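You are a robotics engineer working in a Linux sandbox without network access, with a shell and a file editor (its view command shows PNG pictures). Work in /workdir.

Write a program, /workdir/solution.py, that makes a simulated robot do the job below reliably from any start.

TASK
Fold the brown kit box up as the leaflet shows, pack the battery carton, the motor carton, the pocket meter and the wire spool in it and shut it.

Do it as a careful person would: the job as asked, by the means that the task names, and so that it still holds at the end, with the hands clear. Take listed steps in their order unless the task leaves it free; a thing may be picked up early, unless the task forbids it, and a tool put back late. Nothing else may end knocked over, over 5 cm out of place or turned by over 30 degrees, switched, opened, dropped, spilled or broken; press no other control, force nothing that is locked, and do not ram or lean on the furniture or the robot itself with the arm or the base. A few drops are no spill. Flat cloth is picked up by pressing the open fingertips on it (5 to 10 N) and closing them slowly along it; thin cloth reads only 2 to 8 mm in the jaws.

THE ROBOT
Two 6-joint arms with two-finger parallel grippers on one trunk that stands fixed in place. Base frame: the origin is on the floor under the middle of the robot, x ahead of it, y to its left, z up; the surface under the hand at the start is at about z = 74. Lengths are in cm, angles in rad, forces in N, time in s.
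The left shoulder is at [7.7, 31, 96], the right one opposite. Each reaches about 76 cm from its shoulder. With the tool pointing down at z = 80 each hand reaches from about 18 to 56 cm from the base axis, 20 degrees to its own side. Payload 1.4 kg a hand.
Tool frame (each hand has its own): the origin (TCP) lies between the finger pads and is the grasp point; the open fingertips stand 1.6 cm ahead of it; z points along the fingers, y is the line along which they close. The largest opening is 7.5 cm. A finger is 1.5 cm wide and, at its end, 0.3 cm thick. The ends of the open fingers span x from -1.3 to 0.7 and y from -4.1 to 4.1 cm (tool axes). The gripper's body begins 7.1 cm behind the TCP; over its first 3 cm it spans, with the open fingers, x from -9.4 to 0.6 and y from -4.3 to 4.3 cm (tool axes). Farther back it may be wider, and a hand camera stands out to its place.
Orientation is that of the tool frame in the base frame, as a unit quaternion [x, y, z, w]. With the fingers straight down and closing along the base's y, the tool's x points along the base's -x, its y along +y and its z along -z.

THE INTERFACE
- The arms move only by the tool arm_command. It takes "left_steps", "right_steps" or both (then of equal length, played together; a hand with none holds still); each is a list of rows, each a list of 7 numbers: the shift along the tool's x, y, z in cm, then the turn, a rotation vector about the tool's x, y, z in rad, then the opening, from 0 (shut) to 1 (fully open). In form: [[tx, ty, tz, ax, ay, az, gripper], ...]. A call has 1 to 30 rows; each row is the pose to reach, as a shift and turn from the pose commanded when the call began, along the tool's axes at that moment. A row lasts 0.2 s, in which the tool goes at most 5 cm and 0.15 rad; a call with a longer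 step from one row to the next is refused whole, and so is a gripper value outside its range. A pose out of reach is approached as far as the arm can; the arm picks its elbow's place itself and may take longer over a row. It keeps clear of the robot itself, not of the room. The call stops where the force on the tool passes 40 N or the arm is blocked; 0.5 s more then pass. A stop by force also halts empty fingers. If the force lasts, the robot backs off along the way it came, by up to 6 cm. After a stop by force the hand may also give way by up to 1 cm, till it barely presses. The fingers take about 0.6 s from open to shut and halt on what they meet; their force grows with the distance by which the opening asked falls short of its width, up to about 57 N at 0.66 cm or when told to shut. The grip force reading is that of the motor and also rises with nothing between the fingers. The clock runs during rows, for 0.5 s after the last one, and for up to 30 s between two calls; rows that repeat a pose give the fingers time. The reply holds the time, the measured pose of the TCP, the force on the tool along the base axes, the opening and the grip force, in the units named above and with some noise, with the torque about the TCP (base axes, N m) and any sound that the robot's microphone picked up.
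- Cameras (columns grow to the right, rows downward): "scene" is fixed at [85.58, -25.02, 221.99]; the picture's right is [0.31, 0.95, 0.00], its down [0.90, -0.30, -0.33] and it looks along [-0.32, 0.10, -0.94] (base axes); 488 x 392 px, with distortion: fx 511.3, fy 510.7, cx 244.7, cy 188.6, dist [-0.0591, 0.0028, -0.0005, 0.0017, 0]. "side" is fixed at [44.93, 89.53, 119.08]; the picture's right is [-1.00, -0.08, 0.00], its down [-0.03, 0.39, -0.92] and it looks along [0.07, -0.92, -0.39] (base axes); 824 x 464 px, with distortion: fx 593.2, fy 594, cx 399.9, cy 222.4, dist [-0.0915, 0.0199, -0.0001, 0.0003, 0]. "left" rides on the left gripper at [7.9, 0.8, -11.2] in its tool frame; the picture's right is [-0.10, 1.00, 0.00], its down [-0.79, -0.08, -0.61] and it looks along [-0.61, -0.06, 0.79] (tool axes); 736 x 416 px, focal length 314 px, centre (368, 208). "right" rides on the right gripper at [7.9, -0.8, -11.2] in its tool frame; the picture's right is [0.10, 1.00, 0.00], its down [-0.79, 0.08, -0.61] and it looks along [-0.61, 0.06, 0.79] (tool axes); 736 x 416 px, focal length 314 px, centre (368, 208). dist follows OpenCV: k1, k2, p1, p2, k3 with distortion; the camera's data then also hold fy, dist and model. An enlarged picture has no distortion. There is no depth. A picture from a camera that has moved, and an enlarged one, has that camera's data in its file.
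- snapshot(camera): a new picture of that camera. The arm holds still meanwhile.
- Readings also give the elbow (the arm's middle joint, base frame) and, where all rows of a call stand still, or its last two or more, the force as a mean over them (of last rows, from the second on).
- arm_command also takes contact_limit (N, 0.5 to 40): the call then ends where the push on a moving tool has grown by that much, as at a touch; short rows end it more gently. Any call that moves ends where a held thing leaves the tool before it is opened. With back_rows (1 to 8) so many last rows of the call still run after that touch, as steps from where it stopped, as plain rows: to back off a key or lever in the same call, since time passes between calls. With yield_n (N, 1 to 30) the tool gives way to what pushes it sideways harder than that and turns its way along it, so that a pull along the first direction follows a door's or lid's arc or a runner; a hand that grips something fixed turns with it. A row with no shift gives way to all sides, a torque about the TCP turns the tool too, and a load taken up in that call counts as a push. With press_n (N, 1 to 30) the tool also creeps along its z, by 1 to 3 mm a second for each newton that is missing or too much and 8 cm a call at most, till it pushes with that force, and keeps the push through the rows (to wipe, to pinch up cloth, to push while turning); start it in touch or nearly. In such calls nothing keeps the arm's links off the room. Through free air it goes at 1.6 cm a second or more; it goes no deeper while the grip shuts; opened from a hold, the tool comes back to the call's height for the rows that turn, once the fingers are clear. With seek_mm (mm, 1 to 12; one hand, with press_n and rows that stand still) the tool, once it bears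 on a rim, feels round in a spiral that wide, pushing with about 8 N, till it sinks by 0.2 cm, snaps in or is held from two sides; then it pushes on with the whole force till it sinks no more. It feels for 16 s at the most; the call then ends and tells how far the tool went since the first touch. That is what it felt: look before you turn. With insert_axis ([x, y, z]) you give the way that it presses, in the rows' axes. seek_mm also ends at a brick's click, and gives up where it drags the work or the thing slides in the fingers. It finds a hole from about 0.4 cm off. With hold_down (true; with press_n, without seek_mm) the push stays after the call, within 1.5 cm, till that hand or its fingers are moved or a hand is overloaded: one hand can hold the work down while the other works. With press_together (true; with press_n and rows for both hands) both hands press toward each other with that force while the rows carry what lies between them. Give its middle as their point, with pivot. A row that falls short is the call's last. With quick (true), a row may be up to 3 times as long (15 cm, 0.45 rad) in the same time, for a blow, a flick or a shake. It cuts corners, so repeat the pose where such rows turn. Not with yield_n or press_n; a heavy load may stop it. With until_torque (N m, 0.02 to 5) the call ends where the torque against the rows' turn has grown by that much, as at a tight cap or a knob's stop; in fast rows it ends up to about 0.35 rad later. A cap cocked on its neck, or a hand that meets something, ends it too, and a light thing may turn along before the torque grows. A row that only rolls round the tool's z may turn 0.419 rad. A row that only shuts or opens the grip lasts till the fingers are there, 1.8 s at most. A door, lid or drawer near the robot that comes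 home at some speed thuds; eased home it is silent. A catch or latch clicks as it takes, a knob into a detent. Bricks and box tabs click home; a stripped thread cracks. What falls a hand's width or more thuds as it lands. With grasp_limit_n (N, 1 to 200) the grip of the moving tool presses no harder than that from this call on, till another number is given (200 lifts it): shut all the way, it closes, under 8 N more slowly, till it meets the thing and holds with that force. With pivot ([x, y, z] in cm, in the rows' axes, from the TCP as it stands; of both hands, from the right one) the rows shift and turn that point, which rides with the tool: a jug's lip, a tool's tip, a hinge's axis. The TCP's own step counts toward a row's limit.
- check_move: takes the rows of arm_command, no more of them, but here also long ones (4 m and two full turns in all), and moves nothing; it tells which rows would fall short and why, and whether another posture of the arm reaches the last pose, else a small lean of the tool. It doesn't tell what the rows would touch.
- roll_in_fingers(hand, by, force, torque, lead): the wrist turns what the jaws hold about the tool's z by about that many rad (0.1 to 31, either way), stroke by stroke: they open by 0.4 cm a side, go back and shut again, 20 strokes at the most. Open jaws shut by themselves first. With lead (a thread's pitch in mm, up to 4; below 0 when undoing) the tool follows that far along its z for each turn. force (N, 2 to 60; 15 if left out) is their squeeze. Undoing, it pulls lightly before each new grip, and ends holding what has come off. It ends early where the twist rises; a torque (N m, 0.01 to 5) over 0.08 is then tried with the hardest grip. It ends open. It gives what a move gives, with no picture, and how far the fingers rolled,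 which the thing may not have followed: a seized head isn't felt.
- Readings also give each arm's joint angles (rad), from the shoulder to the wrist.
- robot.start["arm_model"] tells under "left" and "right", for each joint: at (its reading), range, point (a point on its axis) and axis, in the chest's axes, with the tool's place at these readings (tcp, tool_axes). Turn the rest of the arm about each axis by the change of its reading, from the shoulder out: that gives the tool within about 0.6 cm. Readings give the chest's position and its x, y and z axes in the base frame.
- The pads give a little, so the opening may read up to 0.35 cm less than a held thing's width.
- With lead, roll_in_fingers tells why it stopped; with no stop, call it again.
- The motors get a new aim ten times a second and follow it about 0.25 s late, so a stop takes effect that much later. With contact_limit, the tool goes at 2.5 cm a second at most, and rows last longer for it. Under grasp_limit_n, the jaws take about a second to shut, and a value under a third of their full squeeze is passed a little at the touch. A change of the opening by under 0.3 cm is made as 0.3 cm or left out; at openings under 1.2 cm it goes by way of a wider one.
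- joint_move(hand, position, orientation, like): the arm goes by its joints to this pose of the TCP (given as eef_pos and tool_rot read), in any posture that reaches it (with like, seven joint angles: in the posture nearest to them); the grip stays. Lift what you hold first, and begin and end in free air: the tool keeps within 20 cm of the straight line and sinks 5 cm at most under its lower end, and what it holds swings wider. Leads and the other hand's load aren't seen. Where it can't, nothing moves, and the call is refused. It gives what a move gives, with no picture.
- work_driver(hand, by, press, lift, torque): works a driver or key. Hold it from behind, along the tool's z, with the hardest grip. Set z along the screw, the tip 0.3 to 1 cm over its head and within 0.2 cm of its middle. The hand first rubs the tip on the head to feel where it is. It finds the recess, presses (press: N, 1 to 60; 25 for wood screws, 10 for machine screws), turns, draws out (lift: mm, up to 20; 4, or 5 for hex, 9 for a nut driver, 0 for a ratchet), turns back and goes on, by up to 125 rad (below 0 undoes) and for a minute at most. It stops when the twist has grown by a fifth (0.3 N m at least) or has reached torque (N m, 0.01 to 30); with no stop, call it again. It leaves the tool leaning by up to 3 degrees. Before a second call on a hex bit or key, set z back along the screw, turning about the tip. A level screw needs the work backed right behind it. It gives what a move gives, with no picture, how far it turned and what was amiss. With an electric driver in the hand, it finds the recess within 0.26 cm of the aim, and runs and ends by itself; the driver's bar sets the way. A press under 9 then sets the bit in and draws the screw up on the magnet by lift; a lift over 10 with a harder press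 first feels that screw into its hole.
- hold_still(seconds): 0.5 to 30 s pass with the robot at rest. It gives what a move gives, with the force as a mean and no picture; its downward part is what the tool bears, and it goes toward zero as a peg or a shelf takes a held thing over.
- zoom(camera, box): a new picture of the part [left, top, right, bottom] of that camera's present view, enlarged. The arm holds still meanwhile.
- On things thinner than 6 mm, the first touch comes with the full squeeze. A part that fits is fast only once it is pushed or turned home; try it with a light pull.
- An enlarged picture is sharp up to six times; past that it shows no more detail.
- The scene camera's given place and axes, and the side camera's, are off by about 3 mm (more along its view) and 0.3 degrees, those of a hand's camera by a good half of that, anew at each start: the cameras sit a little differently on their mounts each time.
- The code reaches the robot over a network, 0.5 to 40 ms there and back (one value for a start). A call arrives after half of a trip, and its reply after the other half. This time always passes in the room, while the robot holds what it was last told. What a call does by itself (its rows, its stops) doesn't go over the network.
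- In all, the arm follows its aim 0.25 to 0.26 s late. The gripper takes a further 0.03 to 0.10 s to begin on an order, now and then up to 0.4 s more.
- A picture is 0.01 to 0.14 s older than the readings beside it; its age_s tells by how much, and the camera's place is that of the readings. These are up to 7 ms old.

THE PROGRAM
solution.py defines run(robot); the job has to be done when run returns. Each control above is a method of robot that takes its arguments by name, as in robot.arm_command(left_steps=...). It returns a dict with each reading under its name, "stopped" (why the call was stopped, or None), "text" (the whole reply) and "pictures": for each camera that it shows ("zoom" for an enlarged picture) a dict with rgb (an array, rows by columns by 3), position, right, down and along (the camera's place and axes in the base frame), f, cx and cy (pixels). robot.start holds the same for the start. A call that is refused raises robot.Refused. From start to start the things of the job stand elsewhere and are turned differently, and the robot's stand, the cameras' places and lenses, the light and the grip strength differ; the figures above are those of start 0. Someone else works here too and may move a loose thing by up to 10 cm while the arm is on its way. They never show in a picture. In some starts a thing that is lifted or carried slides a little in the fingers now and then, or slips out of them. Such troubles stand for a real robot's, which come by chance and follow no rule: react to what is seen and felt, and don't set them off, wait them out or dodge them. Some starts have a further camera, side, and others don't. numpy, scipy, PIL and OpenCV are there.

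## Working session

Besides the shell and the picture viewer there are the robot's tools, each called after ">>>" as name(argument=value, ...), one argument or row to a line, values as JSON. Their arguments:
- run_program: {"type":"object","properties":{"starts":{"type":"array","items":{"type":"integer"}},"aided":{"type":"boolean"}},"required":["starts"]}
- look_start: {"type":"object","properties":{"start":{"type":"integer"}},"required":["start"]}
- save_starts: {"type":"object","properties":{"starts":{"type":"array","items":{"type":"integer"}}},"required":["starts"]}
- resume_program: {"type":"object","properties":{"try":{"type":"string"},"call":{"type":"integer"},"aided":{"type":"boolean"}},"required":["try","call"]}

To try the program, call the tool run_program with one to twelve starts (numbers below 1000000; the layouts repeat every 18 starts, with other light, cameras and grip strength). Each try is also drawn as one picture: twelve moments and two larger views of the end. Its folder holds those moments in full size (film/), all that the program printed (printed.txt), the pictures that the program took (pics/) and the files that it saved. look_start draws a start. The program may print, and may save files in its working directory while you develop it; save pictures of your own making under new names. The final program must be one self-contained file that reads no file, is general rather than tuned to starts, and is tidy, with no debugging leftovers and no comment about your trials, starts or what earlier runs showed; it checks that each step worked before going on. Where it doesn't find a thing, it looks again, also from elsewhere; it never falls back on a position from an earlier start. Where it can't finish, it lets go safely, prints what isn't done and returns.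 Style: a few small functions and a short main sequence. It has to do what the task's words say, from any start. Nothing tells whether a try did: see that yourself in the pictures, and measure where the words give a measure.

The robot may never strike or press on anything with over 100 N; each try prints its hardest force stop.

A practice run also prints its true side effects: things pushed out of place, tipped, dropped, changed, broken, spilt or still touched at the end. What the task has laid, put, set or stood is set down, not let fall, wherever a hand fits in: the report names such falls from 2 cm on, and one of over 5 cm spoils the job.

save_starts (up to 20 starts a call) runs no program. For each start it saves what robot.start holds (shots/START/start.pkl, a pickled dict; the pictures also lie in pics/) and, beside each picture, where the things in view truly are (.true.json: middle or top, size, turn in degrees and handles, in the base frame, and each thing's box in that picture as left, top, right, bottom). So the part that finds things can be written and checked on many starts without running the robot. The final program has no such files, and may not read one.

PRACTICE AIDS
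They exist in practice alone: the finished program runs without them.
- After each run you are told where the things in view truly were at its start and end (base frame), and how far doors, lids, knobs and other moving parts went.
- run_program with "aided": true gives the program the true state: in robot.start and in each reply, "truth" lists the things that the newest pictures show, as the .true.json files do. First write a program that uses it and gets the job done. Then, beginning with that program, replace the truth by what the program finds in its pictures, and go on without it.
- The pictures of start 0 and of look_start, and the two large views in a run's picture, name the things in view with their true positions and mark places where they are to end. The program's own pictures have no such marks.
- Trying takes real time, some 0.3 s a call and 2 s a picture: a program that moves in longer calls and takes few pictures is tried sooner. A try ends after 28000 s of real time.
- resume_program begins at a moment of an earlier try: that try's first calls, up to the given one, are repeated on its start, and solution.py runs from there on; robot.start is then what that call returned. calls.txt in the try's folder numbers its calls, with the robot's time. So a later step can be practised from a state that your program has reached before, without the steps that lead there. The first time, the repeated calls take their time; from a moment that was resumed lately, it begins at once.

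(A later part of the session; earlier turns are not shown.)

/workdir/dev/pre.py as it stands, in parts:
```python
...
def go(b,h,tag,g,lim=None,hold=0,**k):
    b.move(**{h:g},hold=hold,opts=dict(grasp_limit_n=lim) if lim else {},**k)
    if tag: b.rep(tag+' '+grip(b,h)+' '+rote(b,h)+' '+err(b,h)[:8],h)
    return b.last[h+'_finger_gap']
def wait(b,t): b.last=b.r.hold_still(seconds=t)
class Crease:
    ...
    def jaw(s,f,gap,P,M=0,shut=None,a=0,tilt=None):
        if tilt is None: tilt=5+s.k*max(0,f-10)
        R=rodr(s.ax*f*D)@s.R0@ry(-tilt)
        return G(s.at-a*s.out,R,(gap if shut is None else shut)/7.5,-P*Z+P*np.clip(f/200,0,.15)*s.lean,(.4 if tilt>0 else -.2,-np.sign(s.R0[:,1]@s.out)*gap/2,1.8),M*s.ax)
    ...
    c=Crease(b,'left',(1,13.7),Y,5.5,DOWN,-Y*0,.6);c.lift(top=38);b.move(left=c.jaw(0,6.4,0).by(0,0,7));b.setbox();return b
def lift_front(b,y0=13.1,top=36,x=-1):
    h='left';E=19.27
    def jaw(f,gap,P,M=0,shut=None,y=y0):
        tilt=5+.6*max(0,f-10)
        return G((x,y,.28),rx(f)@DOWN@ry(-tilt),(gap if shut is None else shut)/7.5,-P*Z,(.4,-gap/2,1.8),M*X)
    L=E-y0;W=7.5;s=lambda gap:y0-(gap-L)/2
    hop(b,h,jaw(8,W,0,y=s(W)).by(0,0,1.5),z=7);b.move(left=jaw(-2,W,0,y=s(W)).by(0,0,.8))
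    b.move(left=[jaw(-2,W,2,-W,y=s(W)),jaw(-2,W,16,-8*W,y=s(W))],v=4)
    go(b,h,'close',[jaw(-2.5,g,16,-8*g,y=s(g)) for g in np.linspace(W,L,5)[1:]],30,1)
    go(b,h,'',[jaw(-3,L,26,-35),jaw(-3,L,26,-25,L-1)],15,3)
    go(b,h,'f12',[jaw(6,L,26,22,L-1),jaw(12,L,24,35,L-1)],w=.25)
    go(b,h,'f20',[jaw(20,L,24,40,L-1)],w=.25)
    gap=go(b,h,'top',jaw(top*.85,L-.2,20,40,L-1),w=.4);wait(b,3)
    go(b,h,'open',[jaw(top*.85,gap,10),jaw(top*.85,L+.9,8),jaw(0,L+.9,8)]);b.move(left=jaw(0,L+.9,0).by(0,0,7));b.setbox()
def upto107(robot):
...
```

>>> resume_program(
  try="061_start17",
  call=107,
  aided=true,
)

```text
start 17: the program ran to its end; ended at 291 s after 16 calls; force stops 1, the hardest at 40 N; side effects: kit box left side is still touched; picture: runs/065_start17/film.png
truly, at the start (base frame, cm): brown kit box middle [40.8, 5.0, 74.1], turned -178.0 degrees; battery carton middle [63.6, 24.4, 74.8], turned -121.0 degrees; brown kit box inside top [40.9, 4.9, 74.3], turned -178.0 degrees; motor carton middle [29.4, 28.1, 75.1], turned -89.0 degrees; pocket meter middle [60.7, 7.6, 75.0], turned 176.0 degrees; wire spool middle [37.8, 31.6, 75.0], turned 59.0 degrees; brown kit box right back ear middle [30.1, -6.8, 74.1], turned to 0.0 degrees (shut 90.0, open 0.0); brown kit box right side middle [29.8, 4.7, 74.1], turned to 0.0 degrees (shut 90.0, open 0.0); brown kit box right front ear middle [29.5, 16.5, 74.1], turned to -0.0 degrees (shut 90.0, open 0.0); brown kit box inner wall middle [40.4, 22.0, 74.1], turned to 0.0 degrees (shut 90.0, open 0.0); brown kit box wall top middle [40.5, 19.3, 74.1], turned to -0.0 degrees (shut 90.0, open 0.0); brown kit box front wall middle [40.5, 16.6, 74.1], turned to -0.0 degrees (shut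 90.0, open 0.0); brown kit box back wall middle [41.2, -6.5, 74.1], turned to -0.0 degrees (shut 90.0, open 0.0); brown kit box right lid wing middle [31.4, -18.2, 74.1], turned to 0.0 degrees (shut 90.0, open 0.0); brown kit box lid middle [41.5, -17.6, 74.1], turned to 0.0 degrees (shut 90.0, open 0.0); brown kit box left front ear middle [51.6, 17.1, 74.1], turned to -0.0 degrees (shut 90.0, open 0.0)
truly, at the end (base frame, cm): brown kit box middle [37.1, -2.8, 74.2], turned 176.0 degrees; battery carton middle [63.6, 24.4, 74.8], turned -121.0 degrees; brown kit box inside top [37.1, -2.9, 74.3], turned 176.0 degrees; motor carton middle [29.4, 28.1, 75.1], turned -89.0 degrees; pocket meter middle [60.7, 7.6, 75.0], turned 176.0 degrees; wire spool middle [37.8, 31.6, 75.0], turned 59.0 degrees; brown kit box left side middle [46.4, -3.4, 76.5], turned to 74.7 degrees (shut 90.0, open 0.0); brown kit box inner wall middle [38.2, 14.2, 74.5], turned to -0.3 degrees (shut 90.0, open 0.0); brown kit box wall top middle [38.1, 11.5, 74.2], turned to 6.8 degrees (shut 90.0, open 0.0); brown kit box left back ear middle [43.2, -12.4, 77.2], turned to 80.6 degrees (shut 90.0, open 0.0); brown kit box front wall middle [37.9, 8.8, 74.2], turned to -0.0 degrees (shut 90.0, open 0.0); brown kit box left front ear middle [44.2, 6.0, 77.2], turned to 82.9 degrees (shut 90.0, open 0.0); brown kit box back wall middle [36.4, -14.3, 74.2], turned to -0.0 degrees (shut 90.0, open 0.0); brown kit box right front ear middle [31.8, 6.7, 76.7], turned to 83.3 degrees (shut 90.0, open 0.0); brown kit box right back ear middle [30.4, -11.5, 76.7], turned to 82.4 degrees (shut 90.0, open 0.0); brown kit box right side middle [28.4, -2.2, 76.6], turned to 86.5 degrees (shut 90.0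, open 0.0)
truly, parts that move: brown kit box right back ear turns from 90 (shut) to 0 (open) degrees: 0 at the start, -27.9 to 145.5 on the way, 82.4 at the end; brown kit box right side turns from 90 (shut) to 0 (open) degrees: 0 at the start, 0 to 146.8 on the way, 86.5 at the end; brown kit box right front ear turns from 90 (shut) to 0 (open) degrees: -0 at the start, -27.9 to 146.6 on the way, 83.3 at the end; brown kit box inner wall turns from 90 (shut) to 0 (open) degrees: 0 at the start, -1.2 to 14.6 on the way, -0.3 at the end; brown kit box wall top turns from 90 (shut) to 0 (open) degrees: -0 at the start, -0 to 21.5 on the way, 6.8 at the end; brown kit box front wall turns from 90 (shut) to 0 (open) degrees: -0 at the start, -0.2 to 0.5 on the way, -0 at the end; brown kit box back wall turns from 90 (shut) to 0 (open) degrees: -0 at the start, -0.2 to 0.2 on the way, -0 at the end; brown kit box right lid wing turns from 90 (shut) to 0 (open) degrees: 0 at the start, 0 to 0.3 on the way, 0.3 at the end
ERR short
```

```bash
cd /workdir; ./L | sed 's/LBE=[0-9]* //;s/RBE=[0-9]* //' | cut -c1-170
```

```text
/workdir/runs/065_start17
#107 ears LFE=83 RFE=83 RS=87 B0.6,0.1,-0.0 y-3 t0
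#111 close gap6.20 f0.2 r0.1,0.8,-0.2 err 3.3  LFE=83 LS=68 RFE=83 RS=87 B-0.0,0.3,-0.0 y-3 t0 |l -1.4,13.2,-0.04 e-0.4,0.1,-0.3 F0,1,14
#113 f12 gap5.97 f12.2 r-0.5,1.4,0.3 err 5.2  IW=9 LFE=83 LS=68 RFE=83 RS=87 WT=9 B-0.0,0.3,-0.0 y-3 t0 |l -1.5,13.2,-0.15 e-0.5,0.1,-0.4 F1,2,21
#114 f20 gap5.38 f6.8 r-0.0,1.2,0.3 err 5.3  IW=13 LFE=83 LS=68 RFE=83 RS=87 WT=13 B-0.0,0.3,-0.0 y-3 t0 |l -1.5,13.3,-0.21 e-0.5,0.2,-0.5 F1,-0,21
#115 top gap5.12 f1.6 r-0.7,1.9,0.6 err 5.1  IW=15 LFE=83 LS=68 RFE=83 RS=87 WT=22 B-0.0,0.3,-0.0 y-3 t0 |l -1.4,13.4,-0.15 e-0.4,0.3,-0.4 F3,1,17
#117 open gap7.00 f0.0 r1.7,0.2,0.0 err 1.7  IW=-1 LFE=83 LS=68 RFE=83 RS=87 WT=6 B-0.2,0.1,0.1 y-4 t0 |l -1.2,13.9,0.04 e-0.2,0.8,-0.2 F5,-1,7
#121 holdfar gap5.12 f3.4 r-0.8,0.5,-0.7 err 8.8  IW=-1 LFE=83 LS=92 RFE=83 RS=87 WT=6 |r 3.8,-0.5,0.15 e0.1,-0.5,-0.1 F1,-2,17
#123 !! ['stopped in row 5 (left hand): the force on the tool passed its limit at 40 N (the readings are from after the stop); the commanded pose is now the measured one'
ERR short
```

```bash
cd /workdir; python3 - <<'E'
s=open('dev/pre.py').read()
s=s.replace("""gap=go(b,h,'top',jaw(top*.85,L-.2,20,40,L-1),w=.4);wait(b,3)
    go(b,h,'open',[jaw(top*.85,gap,10),jaw(top*.85,L+.9,8),jaw(0,L+.9,8)])""","""go(b,h,'f31',jaw(31,L-.6,20,40,L-1.1),w=.4);gap=go(b,h,'top',jaw(top,L-.9,20,40,L-1.3),w=.4);wait(b,3)
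    go(b,h,'open',[jaw(top,gap,10),jaw(top,L+.9,8),jaw(0,L+.9,8)])""").replace("y0=13.1,top=36,x=-1","y0=13.1,top=43,x=-1")
open('dev/pre.py','w').write(s)
E
./mk j4 17 061 107 | head -2
```

```text
L finger [38. -2. 82.  1.] R finger [37. -7. 80.  1.]
arm-arm min 2.9 at call 122; calls under: []
```

>>> resume_program(
  try="061_start17",
  call=107,
  aided=true,
)

```text
start 17: the program ran to its end; ended at 292 s after 17 calls; force stops 1, the hardest at 40 N; side effects: kit box left side is still touched; picture: runs/066_start17/film.png
truly, at the start (base frame, cm): brown kit box middle [40.8, 5.0, 74.1], turned -178.0 degrees; battery carton middle [63.6, 24.4, 74.8], turned -121.0 degrees; brown kit box inside top [40.9, 4.9, 74.3], turned -178.0 degrees; motor carton middle [29.4, 28.1, 75.1], turned -89.0 degrees; pocket meter middle [60.7, 7.6, 75.0], turned 176.0 degrees; wire spool middle [37.8, 31.6, 75.0], turned 59.0 degrees; brown kit box right back ear middle [30.1, -6.8, 74.1], turned to 0.0 degrees (shut 90.0, open 0.0); brown kit box right side middle [29.8, 4.7, 74.1], turned to 0.0 degrees (shut 90.0, open 0.0); brown kit box right front ear middle [29.5, 16.5, 74.1], turned to -0.0 degrees (shut 90.0, open 0.0); brown kit box inner wall middle [40.4, 22.0, 74.1], turned to 0.0 degrees (shut 90.0, open 0.0); brown kit box wall top middle [40.5, 19.3, 74.1], turned to -0.0 degrees (shut 90.0, open 0.0); brown kit box front wall middle [40.5, 16.6, 74.1], turned to -0.0 degrees (shut 90.0, open 0.0); brown kit box back wall middle [41.2, -6.5, 74.1], turned to -0.0 degrees (shut 90.0, open 0.0); brown kit box right lid wing middle [31.4, -18.2, 74.1], turned to 0.0 degrees (shut 90.0, open 0.0); brown kit box lid middle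 [41.5, -17.6, 74.1], turned to 0.0 degrees (shut 90.0, open 0.0); brown kit box left front ear middle [51.6, 17.1, 74.1], turned to -0.0 degrees (shut 90.0, open 0.0)
truly, at the end (base frame, cm): brown kit box middle [37.0, -2.2, 74.1], turned 178.0 degrees; battery carton middle [63.6, 24.4, 74.8], turned -121.0 degrees; brown kit box inside top [37.0, -2.4, 74.3], turned 178.0 degrees; motor carton middle [29.4, 28.1, 75.1], turned -89.0 degrees; pocket meter middle [60.7, 7.6, 75.0], turned 176.0 degrees; wire spool middle [37.8, 31.6, 75.0], turned 59.0 degrees; brown kit box left side middle [46.4, -2.5, 76.5], turned to 73.0 degrees (shut 90.0, open 0.0); brown kit box inner wall middle [37.5, 14.8, 74.2], turned to 0.0 degrees (shut 90.0, open 0.0); brown kit box wall top middle [37.4, 12.1, 74.2], turned to 0.9 degrees (shut 90.0, open 0.0); brown kit box left back ear middle [43.6, -11.6, 77.2], turned to 80.6 degrees (shut 90.0, open 0.0); brown kit box front wall middle [37.3, 9.4, 74.2], turned to 0.2 degrees (shut 90.0, open 0.0); brown kit box left front ear middle [43.8, 6.8, 77.3], turned to 82.9 degrees (shut 90.0, open 0.0); brown kit box back wall middle [36.7, -13.8, 74.2], turned to -0.0 degrees (shut 90.0, open 0.0); brown kit box right front ear middle [31.4, 7.1, 76.7], turned to 83.3 degrees (shut 90.0, open 0.0); brown kit box right back ear middle [30.6, -11.2, 76.7], turned to 82.4 degrees (shut 90.0, open 0.0); brown kit box right side middle [28.2, -1.9, 76.6], turned to 86.5 degrees (shut 90.0, open 0.0)
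truly, parts that move: brown kit box right back ear turns from 90 (shut) to 0 (open) degrees: 0 at the start, 0 to 82.5 on the way, 82.4 at the end; brown kit box right side turns from 90 (shut) to 0 (open) degrees: 0 at the start, 0 to 92 on the way, 86.5 at the end; brown kit box right front ear turns from 90 (shut) to 0 (open) degrees: -0 at the start, -0 to 86.6 on the way, 83.3 at the end; brown kit box inner wall turns from 90 (shut) to 0 (open) degrees: 0 at the start, -0.4 to 0 on the way, 0 at the end; brown kit box wall top turns from 90 (shut) to 0 (open) degrees: -0 at the start, -0 to 0.9 on the way, 0.9 at the end; brown kit box front wall turns from 90 (shut) to 0 (open) degrees: -0 at the start, -0.1 to 0.2 on the way, 0.2 at the end; brown kit box back wall turns from 90 (shut) to 0 (open) degrees: -0 at the start, -0 to 0.1 on the way, -0 at the end; brown kit box right lid wing turns from 90 (shut) to 0 (open) degrees: 0 at the start, 0 to 0.3 on the way, 0.3 at the end
ERR short
```

```bash
cd /workdir; ./L | sed 's/LBE=[0-9]* //;s/RBE=[0-9]* //' | cut -c1-170
```

```text
/workdir/runs/066_start17
#107 ears LFE=83 RFE=83 RS=87 B0.6,0.1,-0.0 y-3 t0
#111 close gap6.34 f6.2 r0.3,0.7,-0.1 err 3.4  LFE=83 LS=68 RFE=83 RS=87 B-0.0,0.3,0.1 y-3 t0 |l -1.3,13.2,-0.04 e-0.3,0.1,-0.3 F-0,2,14
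#113 f12 gap5.18 f0.1 r-0.6,0.8,0.2 err 5.3  LFE=83 LS=68 RFE=83 RS=87 WT=1 B-0.0,0.4,0.1 y-3 t0 |l -1.4,12.9,-0.23 e-0.4,-0.2,-0.5 F-1,1,21
#114 f20 gap5.15 f0.1 r-1.6,1.2,-0.1 err 5.5  LFE=83 LS=68 RFE=83 RS=87 WT=1 B-0.0,0.4,0.1 y-3 t0 |l -1.4,12.7,-0.19 e-0.4,-0.4,-0.5 F1,-1,21
#115 f31 gap5.12 f0.1 r-1.2,1.3,-0.1 err 5.2  LFE=83 LS=68 RFE=83 RS=87 WT=1 B-0.0,0.4,0.1 y-3 t0 |l -1.3,12.9,-0.05 e-0.3,-0.2,-0.3 F-1,3,18
#116 top gap4.69 f0.0 r-3.0,-0.2,0.7 err 6.7  LFE=83 LS=68 RFE=87 RS=92 WT=1 B-0.0,0.4,0.1 y-3 t0 |l -0.3,12.6,-0.15 e0.7,-0.5,-0.4 F3,1,18
#118 open gap7.03 f0.7 r0.4,-1.4,0.5 err 2.4  LFE=83 LS=68 RFE=83 RS=87 WT=1 B-0.1,0.4,0.1 y-3 t0 |l -0.4,13.2,0.08 e0.6,0.1,-0.2 F-0,-0,5
#122 holdfar gap5.15 f3.9 r-0.5,0.6,-0.5 err 8.8  LFE=83 LS=91 RFE=83 RS=87 WT=1 |r 3.8,-0.5,0.13 e0.1,-0.5,-0.2 F1,-1,18
#124 !! ['stopped in row 5 (left hand): the force on the tool passed its limit at 40 N (the readings are from after the stop); the commanded pose is now the measured one'
ERR short
```

```bash
cd /workdir; python3 - <<'E'
s=open('dev/pre.py').read()
s=s.replace("def jaw(f,gap,P,M=0,shut=None,y=y0):","def jaw(f,gap,P,M=0,shut=None,y=y0,lean=0):").replace("(gap if shut is None else shut)/7.5,-P*Z,(.4,-gap/2,1.8),M*X)","(gap if shut is None else shut)/7.5,-P*Z-lean*Y,(.4,-gap/2,1.8),M*X)")
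s=s.replace("""go(b,h,'',[jaw(-3,L,26,-35),jaw(-3,L,26,-25,L-1)],15,3)
    go(b,h,'f12',[jaw(6,L,26,22,L-1),jaw(12,L,24,35,L-1)],w=.25)
    go(b,h,'f20',[jaw(20,L,24,40,L-1)],w=.25)""","""go(b,h,'sq',[jaw(-3,L,26,-35),jaw(-3,L,26,-25,L-1,lean=4)],19,3)
    go(b,h,'f12',[jaw(6,L,26,22,L-1,lean=4),jaw(12,L,24,35,L-1,lean=4)],w=.25)
    go(b,h,'f20',[jaw(20,L-.3,24,40,L-1,lean=3)],w=.25)""")
open('dev/pre.py','w').write(s)
E
./mk j4 17 061 107 | head -2; grep FAR tmp/log.txt | tail -5
```

```text
L finger [38. -2. 82.  1.] R finger [37. -7. 80.  1.]
arm-arm min 2.9 at call 122; calls under: []
#42 FAR 9.7
```

>>> resume_program(
  try="061_start17",
  call=107,
  aided=true,
)

```text
start 17: the program ran to its end; ended at 292 s after 17 calls; force stops 1, the hardest at 40 N; side effects: kit box left side is still touched; picture: runs/067_start17/film.png
truly, at the start (base frame, cm): brown kit box middle [40.8, 5.0, 74.1], turned -178.0 degrees; battery carton middle [63.6, 24.4, 74.8], turned -121.0 degrees; brown kit box inside top [40.9, 4.9, 74.3], turned -178.0 degrees; motor carton middle [29.4, 28.1, 75.1], turned -89.0 degrees; pocket meter middle [60.7, 7.6, 75.0], turned 176.0 degrees; wire spool middle [37.8, 31.6, 75.0], turned 59.0 degrees; brown kit box right back ear middle [30.1, -6.8, 74.1], turned to 0.0 degrees (shut 90.0, open 0.0); brown kit box right side middle [29.8, 4.7, 74.1], turned to 0.0 degrees (shut 90.0, open 0.0); brown kit box right front ear middle [29.5, 16.5, 74.1], turned to -0.0 degrees (shut 90.0, open 0.0); brown kit box inner wall middle [40.4, 22.0, 74.1], turned to 0.0 degrees (shut 90.0, open 0.0); brown kit box wall top middle [40.5, 19.3, 74.1], turned to -0.0 degrees (shut 90.0, open 0.0); brown kit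 box front wall middle [40.5, 16.6, 74.1], turned to -0.0 degrees (shut 90.0, open 0.0); brown kit box back wall middle [41.2, -6.5, 74.1], turned to -0.0 degrees (shut 90.0, open 0.0); brown kit box right lid wing middle [31.4, -18.2, 74.1], turned to 0.0 degrees (shut 90.0, open 0.0); brown kit box lid middle [41.5, -17.6, 74.1], turned to 0.0 degrees (shut 90.0, open 0.0); brown kit box left front ear middle [51.6, 17.1, 74.1], turned to -0.0 degrees (shut 90.0, open 0.0)
truly, at the end (base frame, cm): brown kit box middle [37.4, -2.8, 74.2], turned 177.0 degrees; battery carton middle [63.6, 24.4, 74.8], turned -121.0 degrees; brown kit box inside top [37.4, -3.0, 74.3], turned 177.0 degrees; motor carton middle [29.4, 28.1, 75.1], turned -89.0 degrees; pocket meter middle [60.7, 7.6, 75.0], turned 176.0 degrees; wire spool middle [37.8, 31.6, 75.0], turned 59.0 degrees; brown kit box left side middle [46.5, -3.3, 76.5], turned to 77.8 degrees (shut 90.0, open 0.0); brown kit box inner wall middle [38.4, 14.2, 74.6], turned to 1.3 degrees (shut 90.0, open 0.0); brown kit box wall top middle [38.2, 11.5, 74.2], turned to 7.2 degrees (shut 90.0, open 0.0); brown kit box left back ear middle [43.4, -12.4, 77.1], turned to 80.6 degrees (shut 90.0, open 0.0); brown kit box front wall middle [38.1, 8.8, 74.2], turned to 0.2 degrees (shut 90.0, open 0.0); brown kit box left front ear middle [44.2, 6.0, 77.1], turned to 82.8 degrees (shut 90.0, open 0.0); brown kit box back wall middle [36.7, -14.4, 74.1], turned to -0.0 degrees (shut 90.0, open 0.0); brown kit box right front ear middle [32.0, 6.7, 76.7], turned to 83.2 degrees (shut 90.0, open 0.0); brown kit box right back ear middle [30.7, -11.6, 76.7], turned to 82.3 degrees (shut 90.0, open 0.0); brown kit box right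 side middle [28.6, -2.3, 76.6], turned to 86.1 degrees (shut 90.0, open 0.0)
truly, parts that move: brown kit box right back ear turns from 90 (shut) to 0 (open) degrees: 0 at the start, 0 to 82.5 on the way, 82.3 at the end; brown kit box right side turns from 90 (shut) to 0 (open) degrees: 0 at the start, 0 to 92 on the way, 86.1 at the end; brown kit box right front ear turns from 90 (shut) to 0 (open) degrees: -0 at the start, -0 to 86.4 on the way, 83.2 at the end; brown kit box inner wall turns from 90 (shut) to 0 (open) degrees: 0 at the start, -1.4 to 14.7 on the way, 1.3 at the end; brown kit box wall top turns from 90 (shut) to 0 (open) degrees: -0 at the start, -0 to 22.5 on the way, 7.2 at the end; brown kit box front wall turns from 90 (shut) to 0 (open) degrees: -0 at the start, -0.2 to 0.2 on the way, 0.2 at the end; brown kit box back wall turns from 90 (shut) to 0 (open) degrees: -0 at the start, -0 to 0.1 on the way, -0 at the end; brown kit box right lid wing turns from 90 (shut) to 0 (open) degrees: 0 at the start, 0 to 0.3 on the way, 0.3 at the end
ERR short
```

```bash
cd /workdir; ./L | sed 's/LBE=[0-9]* //;s/RBE=[0-9]* //' | cut -c1-170
```

```text
/workdir/runs/067_start17
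#107 ears LFE=83 RFE=83 RS=87 B0.6,0.1,-0.0 y-3 t0
#111 close gap6.27 f1.8 r0.2,0.5,0.0 err 3.4  LFE=83 LS=68 RFE=83 RS=87 B-0.1,0.2,0.1 y-3 t0 |l -1.3,13.2,-0.03 e-0.3,0.1,-0.3 F-1,2,14
#112 sq gap5.84 f14.5 r0.6,0.8,0.0 err 5.2  LFE=83 LS=68 RFE=83 RS=87 B-0.1,0.2,0.1 y-3 t0 |l -1.4,13.2,-0.14 e-0.4,0.1,-0.4 F4,4,22
#113 f12 gap5.28 f9.7 r0.3,0.7,-0.0 err 4.7  IW=9 LFE=83 LS=68 RFE=83 RS=87 WT=8 B-0.1,0.2,0.1 y-3 t0 |l -1.4,13.3,-0.22 e-0.4,0.2,-0.5 F4,3,20
#114 f20 gap5.25 f6.8 r-0.3,0.9,0.3 err 5.4  IW=13 LFE=83 LS=68 RFE=83 RS=87 WT=13 B-0.1,0.2,0.1 y-3 t0 |l -1.3,13.4,-0.15 e-0.3,0.3,-0.4 F3,1,21
#115 f31 gap5.15 f1.3 r-0.3,1.7,0.6 err 5.2  IW=15 LFE=83 LS=68 RFE=83 RS=87 WT=22 B-0.1,0.2,0.1 y-3 t0 |l -1.3,13.6,-0.08 e-0.3,0.5,-0.4 F2,0,17
#116 top gap5.02 f0.0 r-1.9,-0.7,0.9 err 7.0  IW=-1 LFE=83 LS=68 RFE=86 RS=92 WT=5 B-0.2,0.2,-0.0 y-4 t0 |l -0.1,13.1,-0.04 e0.9,0.0,-0.3 F5,3,18
#118 open gap7.03 f0.0 r0.8,-1.1,0.2 err 2.2  IW=-1 LFE=83 LS=68 RFE=83 RS=86 WT=5 B-0.3,0.1,-0.0 y-4 t0 |l -0.6,13.4,0.08 e0.4,0.3,-0.2 F0,0,6
#122 holdfar gap5.18 f3.2 r-0.4,0.3,-0.7 err 8.9  IW=-1 LFE=83 LS=90 RFE=83 RS=86 WT=5 |r 3.9,-0.5,0.18 e0.2,-0.5,-0.1 F1,-1,19
#124 !! ['stopped in row 5 (left hand): the force on the tool passed its limit at 40 N (the readings are from after the stop); the commanded pose is now the measured one'
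ERR short
```

```bash
cd /workdir; ls; ls dev; cat mk; cat L; wc -l dev/*.py
```

```text
L
dev
mk
pics
runs
shots
solution.py
start0
tmp
base0.py
base1.py
base2.py
cals.py
clear.py
comp.py
dry.py
e1.py
e10.py
e11.py
e12.py
e2.py
e3.py
e4.py
e5.py
e6.py
e7.py
e8.py
e9.py
f1.py
f2.py
feas.py
fitcal.py
fitcal2.py
g1.py
g2.py
g3.py
g4.py
g5.py
g6.py
g7.py
g8.py
h1.py
h2.py
h3.py
h4.py
i1.py
i2.py
i3.py
i4.py
j1.py
j2.py
j3.py
j4.py
kin.py
outline.py
pre.py
rec.py
viz.py
#!/bin/bash
# mk NAME START [TRY CALL]
cd /workdir; R=None; [ -n "$3" ] && R="('$(ls -d /workdir/runs/$3*)/rec.pkl',$4)"
(cat dev/base2.py dev/cals.py dev/rec.py; echo "RESUME=$R"; cat dev/pre.py dev/$1.py) > solution.py; python3 dev/dry.py ${2:-17} 2>&1 | grep -v "^ " | tail -8
#!/bin/bash
# show log of the newest try and make a sheet of its pictures
d=$(ls -d /workdir/runs/* | sort | tail -1); [ -n "$1" ] && d=$(ls -d /workdir/runs/$1*|tail -1); echo $d; cat $d/log.txt 2>/dev/null; tail -5 $d/printed.txt
python3 - <<PY
import sys;sys.path.insert(0,'/workdir/dev')
from viz import *
f=[x for x in sorted(glob.glob('$d/pics/*.png')) if '/000_' not in x]
if f: sheet(f[-${2:-9}:],'/workdir/tmp/a.png',3,.62,.7)
PY
   49 dev/base0.py
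  100 dev/base1.py
  123 dev/base2.py
    3 dev/cals.py
   25 dev/clear.py
   21 dev/comp.py
   56 dev/dry.py
   18 dev/e1.py
   20 dev/e10.py
   34 dev/e11.py
   23 dev/e12.py
   36 dev/e2.py
   22 dev/e3.py
   20 dev/e4.py
   20 dev/e5.py
   16 dev/e6.py
   22 dev/e7.py
    8 dev/e8.py
   23 dev/e9.py
   44 dev/f1.py
   53 dev/f2.py
   22 dev/feas.py
   56 dev/fitcal.py
   40 dev/fitcal2.py
   18 dev/g1.py
   26 dev/g2.py
   19 dev/g3.py
   11 dev/g4.py
    4 dev/g5.py
   16 dev/g6.py
   17 dev/g7.py
   12 dev/g8.py
   18 dev/h1.py
   19 dev/h2.py
   34 dev/h3.py
    3 dev/h4.py
    3 dev/i1.py
   16 dev/i2.py
    4 dev/i3.py
   15 dev/i4.py
    2 dev/j1.py
    2 dev/j2.py
    2 dev/j3.py
    2 dev/j4.py
   31 dev/kin.py
    3 dev/outline.py
  245 dev/pre.py
   20 dev/rec.py
   24 dev/viz.py
 1420 total
```

```bash
cd /workdir; cat dev/base2.py
```

```text
import json, pickle
import numpy as np, cv2
from scipy.spatial.transform import Rotation as Rot
np.set_printoptions(precision=2, suppress=True, linewidth=200)
D=np.pi/180
DOWN=np.diag([-1.,1,-1])
J=[0,1,3,4,5,6]
def rodr(v): return cv2.Rodrigues(np.asarray(v,float))[0]
def rvec(R): return Rot.from_matrix(R).as_rotvec()
def rx(d): return rodr([d*D,0,0])
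def ry(d): return rodr([0,d*D,0])
def rz(d): return rodr([0,0,d*D])
def project(c,P):
    d=np.atleast_2d(P)-c['position']; x=d@c['right']/(d@c['along']); y=d@c['down']/(d@c['along'])
    if 'dist' in c:
        k1,k2,p1,p2,k3=c['dist']; r2=x*x+y*y; s=1+k1*r2+k2*r2**2+k3*r2**3
        x,y=x*s+2*p1*x*y+p2*(r2+2*x*x),y*s+p1*(r2+2*y*y)+2*p2*x*y
    return np.c_[c['cx']+c['f']*x,c['cy']+c.get('fy',c['f'])*y]
class Arm:
    def __init__(s,model,h,cal):
        m=model[h]; s.h=h; C=np.array([0,0,96.])
        s.at=np.array(m['at'])[J]; s.lim=np.array(m['range'])[J]
        s.pt=np.array(m['point'])[J]+C; s.ax=np.array(m['axis'])[J]; s.ax/=np.linalg.norm(s.ax,axis=1)[:,None]
        s.p0=np.array(m['tcp'])+C; s.R0=Rot.from_matrix(np.array(m['tool_axes']).T).as_matrix()
        s.cal=np.array(cal); s.q=s.at.copy(); s.g=1.
    def fk(s,q):
        R=np.eye(3);t=np.zeros(3);A=[];P=[]
        for a,p,d in zip(s.ax,s.pt,q-s.at):
            A.append(R@a);P.append(R@p+t)
            Q=rodr(a*d); t=t+R@(p-Q@p); R=R@Q
        return R@s.p0+t,R@s.R0,np.array(A),np.array(P)
    def grav(s,q):
        p,R,A,P=s.fk(q)
        cs=np.array([(P[1]+P[2])/2,(P[2]+P[3])/2,(P[3]+P[4])/2,p+R@[-4.4,0,-10]]);t=np.zeros(6)
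        for c,m,f in zip(cs,[1.47,.98,.5,1.],[2,3,4,6]):
            d=(c-P[:f])/100; t[:f]+=9.81*m*(A[:f,1]*d[:,0]-A[:f,0]*d[:,1])
        return t
    def true(s,q):
        off,_,sag,base=s.cal
        p,R,A,P=s.fk(q+D*(off+sag*s.grav(q)*[1,.1,.1,1,1,1]));B=rodr(base[:3]*D)
        return s.pt[0]+B@(p-s.pt[0])+base[3:]*.5,B@R,A,P
    def ik(s,p,R,q,it=30):
        for _ in range(it):
            a,B,A,P=s.true(q); e=np.r_[p-a,20*rvec(R@B.T)]
            if np.abs(e).max()<4e-3: break
            Jm=np.vstack([np.cross(A,a-P).T,20*A.T]); d=np.linalg.solve(Jm.T@Jm+.5*np.eye(6),Jm.T@e)
            q=np.clip(q+d*min(1,.4/np.abs(d).max()),s.lim[:,0]+.02,s.lim[:,1]-.02)
        return q,np.linalg.norm(e)
K=np.array([80,80,80,10,10,10.])
TIP=np.array([.1,0,1.8])
class G:
    """goal: tool point `off` at p (box frame), rotation R (box frame), opening g, force F on the world"""
    def __init__(s,p,R,g=0,F=(0,0,0),off=TIP,M=(0,0,0)): s.p=np.array(p,float);s.R=R;s.g=g;s.F=np.array(F,float);s.off=np.array(off,float);s.M=np.array(M,float)
    def but(s,**k): o=G(s.p,s.R,s.g,s.F,s.off,s.M);o.__dict__.update({a:np.array(v,float) for a,v in k.items()});return o
    def by(s,*d,**k): return s.but(p=s.p+d,**k)
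class Bot:
    chunk=30
    def __init__(s,robot,cal,model=None):
        s.r=robot; s.last=robot.start; s.cams=robot.start['pictures']; s.log=open('log.txt','w'); s.T={}
        s.A={h:Arm(model or robot.start['arm_model'],h,c) for h,c in zip(('right','left'),cal)}
        for A in s.A.values(): A.qc=A.q.copy();A.F=np.zeros(3);A.M=np.zeros(3);A.off=TIP
    def say(s,*a):
        if s.r.live(): print('#%d'%(len(s.r.rec)-1),*a,file=s.log,flush=True)
    def goal(s,h): return s.A[h].true(s.A[h].q)[:2]
    def pose(s,h): return s.A[h].true(np.array(s.last[h+'_joint angles'])[J])[:2]
    def cur(s,h,off=None):
        A=s.A[h];off=A.off if off is None else off;p,R=s.goal(h); return G((p+R@off-s.O)@s.RB,s.RB.T@R,A.g,A.F@s.RB,off,(A.M+np.cross(R@(A.off-off),A.F))@s.RB)
    def line(s,h,goals,v,w):
        a=s.cur(h,goals[0].off);out=[]
        for b in goals:
            d=a.R@(b.off-a.off);a=G(a.p+d,a.R,a.g,a.F,b.off,a.M-np.cross(d,a.F));rv=rvec(a.R.T@b.R)
            n=int(np.ceil(max(1,np.linalg.norm(b.p-a.p)/(v*.2),np.linalg.norm(rv)/(w*.2),np.linalg.norm(b.F-a.F)/4)))
            out+=[G(a.p+(b.p-a.p)*t,a.R@rodr(rv*t),a.g+(b.g-a.g)*t,a.F+(b.F-a.F)*t,b.off,a.M+(b.M-a.M)*t) for t in np.arange(1,n+1)/n];a=b
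        return out
    def move(s,v=15,w=0.6,hold=0,opts={},**goals):
        P={h:s.line(h,g if isinstance(g,list) else [g],v,w) for h,g in goals.items()};n=max(map(len,P.values()))
        P={h:[p[min(len(p)-1,int(np.ceil((k+1)*len(p)/n))-1)] for k in range(n+hold)] for h,p in P.items()}
        return s.play(P,opts)
    def play(s,paths,opts={}):
        seq={h:[np.r_[s.A[h].qc,s.A[h].g]] for h in paths}
        for gs in zip(*paths.values()):
            new={};n=1
            for h,g in zip(paths,gs):
                A=s.A[h];R=s.RB@g.R;t=s.O+s.RB@g.p
                A.q,e=A.ik(t-R@g.off,R,A.q);A.g=float(g.g);A.F=s.RB@g.F;A.M=s.RB@g.M;A.off=g.off
                if e>.3: raise RuntimeError(f'IK short {h} {e:.2f} {A.q} at {g.p}')
                _,_,ax,pt=A.true(A.q);new[h]=np.r_[A.q+(np.cross(ax,t-pt)@A.F+ax@A.M)/100/K,A.g]
                (p0,R0),(p,R)=A.fk(seq[h][-1][:6])[:2],A.fk(new[h][:6])[:2]
                n=max(n,int(np.ceil(max(np.linalg.norm(p-p0)/4.6,np.linalg.norm(rvec(R0.T@R))/.142))))
            for h in paths: seq[h]+=list(np.linspace(seq[h][-1],new[h],n+1)[1:])
        far=max(np.linalg.norm(s.A[h].fk(s.A[h].q)[0]-s.A[h].fk(seq[h][-1][:6])[0]) for h in seq);N=s.chunk
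        if far>9.3: s.say('FAR %.1f'%far)
        for a in range(1,len(seq[h]),N):
            kw={}
            for h,Q in seq.items():
                A=s.A[h];p0,R0=A.fk(A.qc)[:2];rows=[]
                for q in Q[a:a+N]:
                    A.qc=q[:6];p,R=A.fk(A.qc)[:2]; rows.append([*map(float,R0.T@(p-p0)),*map(float,rvec(R0.T@R)),float(np.clip(q[6],0,1))])
                kw[h+'_steps']=rows
            s.last=s.r.arm_command(**kw,**opts)
            ex=[l for l in s.last['text'].split('\n') if not l.startswith(('left_','right_','time_s','chest','left joints','right joints','stops so far')) and l]
            if ex or s.last['stopped']: s.say('!!',ex,s.last['stopped'])
            if s.last['stopped'] or 'out of reach' in s.last['text']:
                for h in paths: s.A[h].q=s.A[h].qc=np.array(s.last[h+'_joint angles'])[J]
                if not opts: raise RuntimeError('short')
                break
        return s.last
    def truth(s): return {t['name'].replace('brown kit box ','').replace('brown kit ',''):t for t in s.last.get('truth',[])}
    def ang(s,n): return s.truth().get(n,{'now':-9})['now']
    def rep(s,tag,*hs):
        T=s.truth();o=tag+' '+' '.join('%s=%.0f'%(''.join(w[0] for w in n.split()).upper()+('g' if 'wing' in n else ''),t['now']) for n,t in sorted(T.items()) if 'now' in t and abs(t['now'])>.6)
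        if 'box' in T: d=np.round((T['box']['centre']-s.O)@s.RB-[0,0,.1],1);o+=' B%.1f,%.1f,%.1f y%.0f t%s'%(*d,T['box']['yaw']%360-180,T['box']['tilt']) if abs(d).max()>.15 or T['box']['tilt'] else ''
        for h in hs:
            p,R=s.pose(h);c=s.cur(h);t=(p+R@c.off-s.O)@s.RB; o+=' |%s %.1f,%.1f,%.2f e%.1f,%.1f,%.1f F%.0f,%.0f,%.0f'%(h[0],*t,*(t-c.p),*np.array(s.last[h+'_contact_force'])@s.RB)
        s.say(o)
    def zoom(s,cam,P,half):
        c=s.cams[cam]; u,v=project(c,P)[0]; H,W=c['rgb'].shape[:2]
        a=half*c['f']/((np.array(P)-c['position'])@c['along']); e=a*H/W
        u=np.clip(u,a,W-a);v=np.clip(v,e,H-e)
        return s.r.zoom(camera=cam,box=[int(u-a),int(v-e),int(u+a),int(v+e)])['pictures']['zoom']
    def setbox(s):
        if s.r.G is not None and hasattr(s,'O'): return
        b=s.truth()['box'];s.O=np.array([*b['centre'][:2],74.]);s.RB=rz(b['yaw']+180)
```

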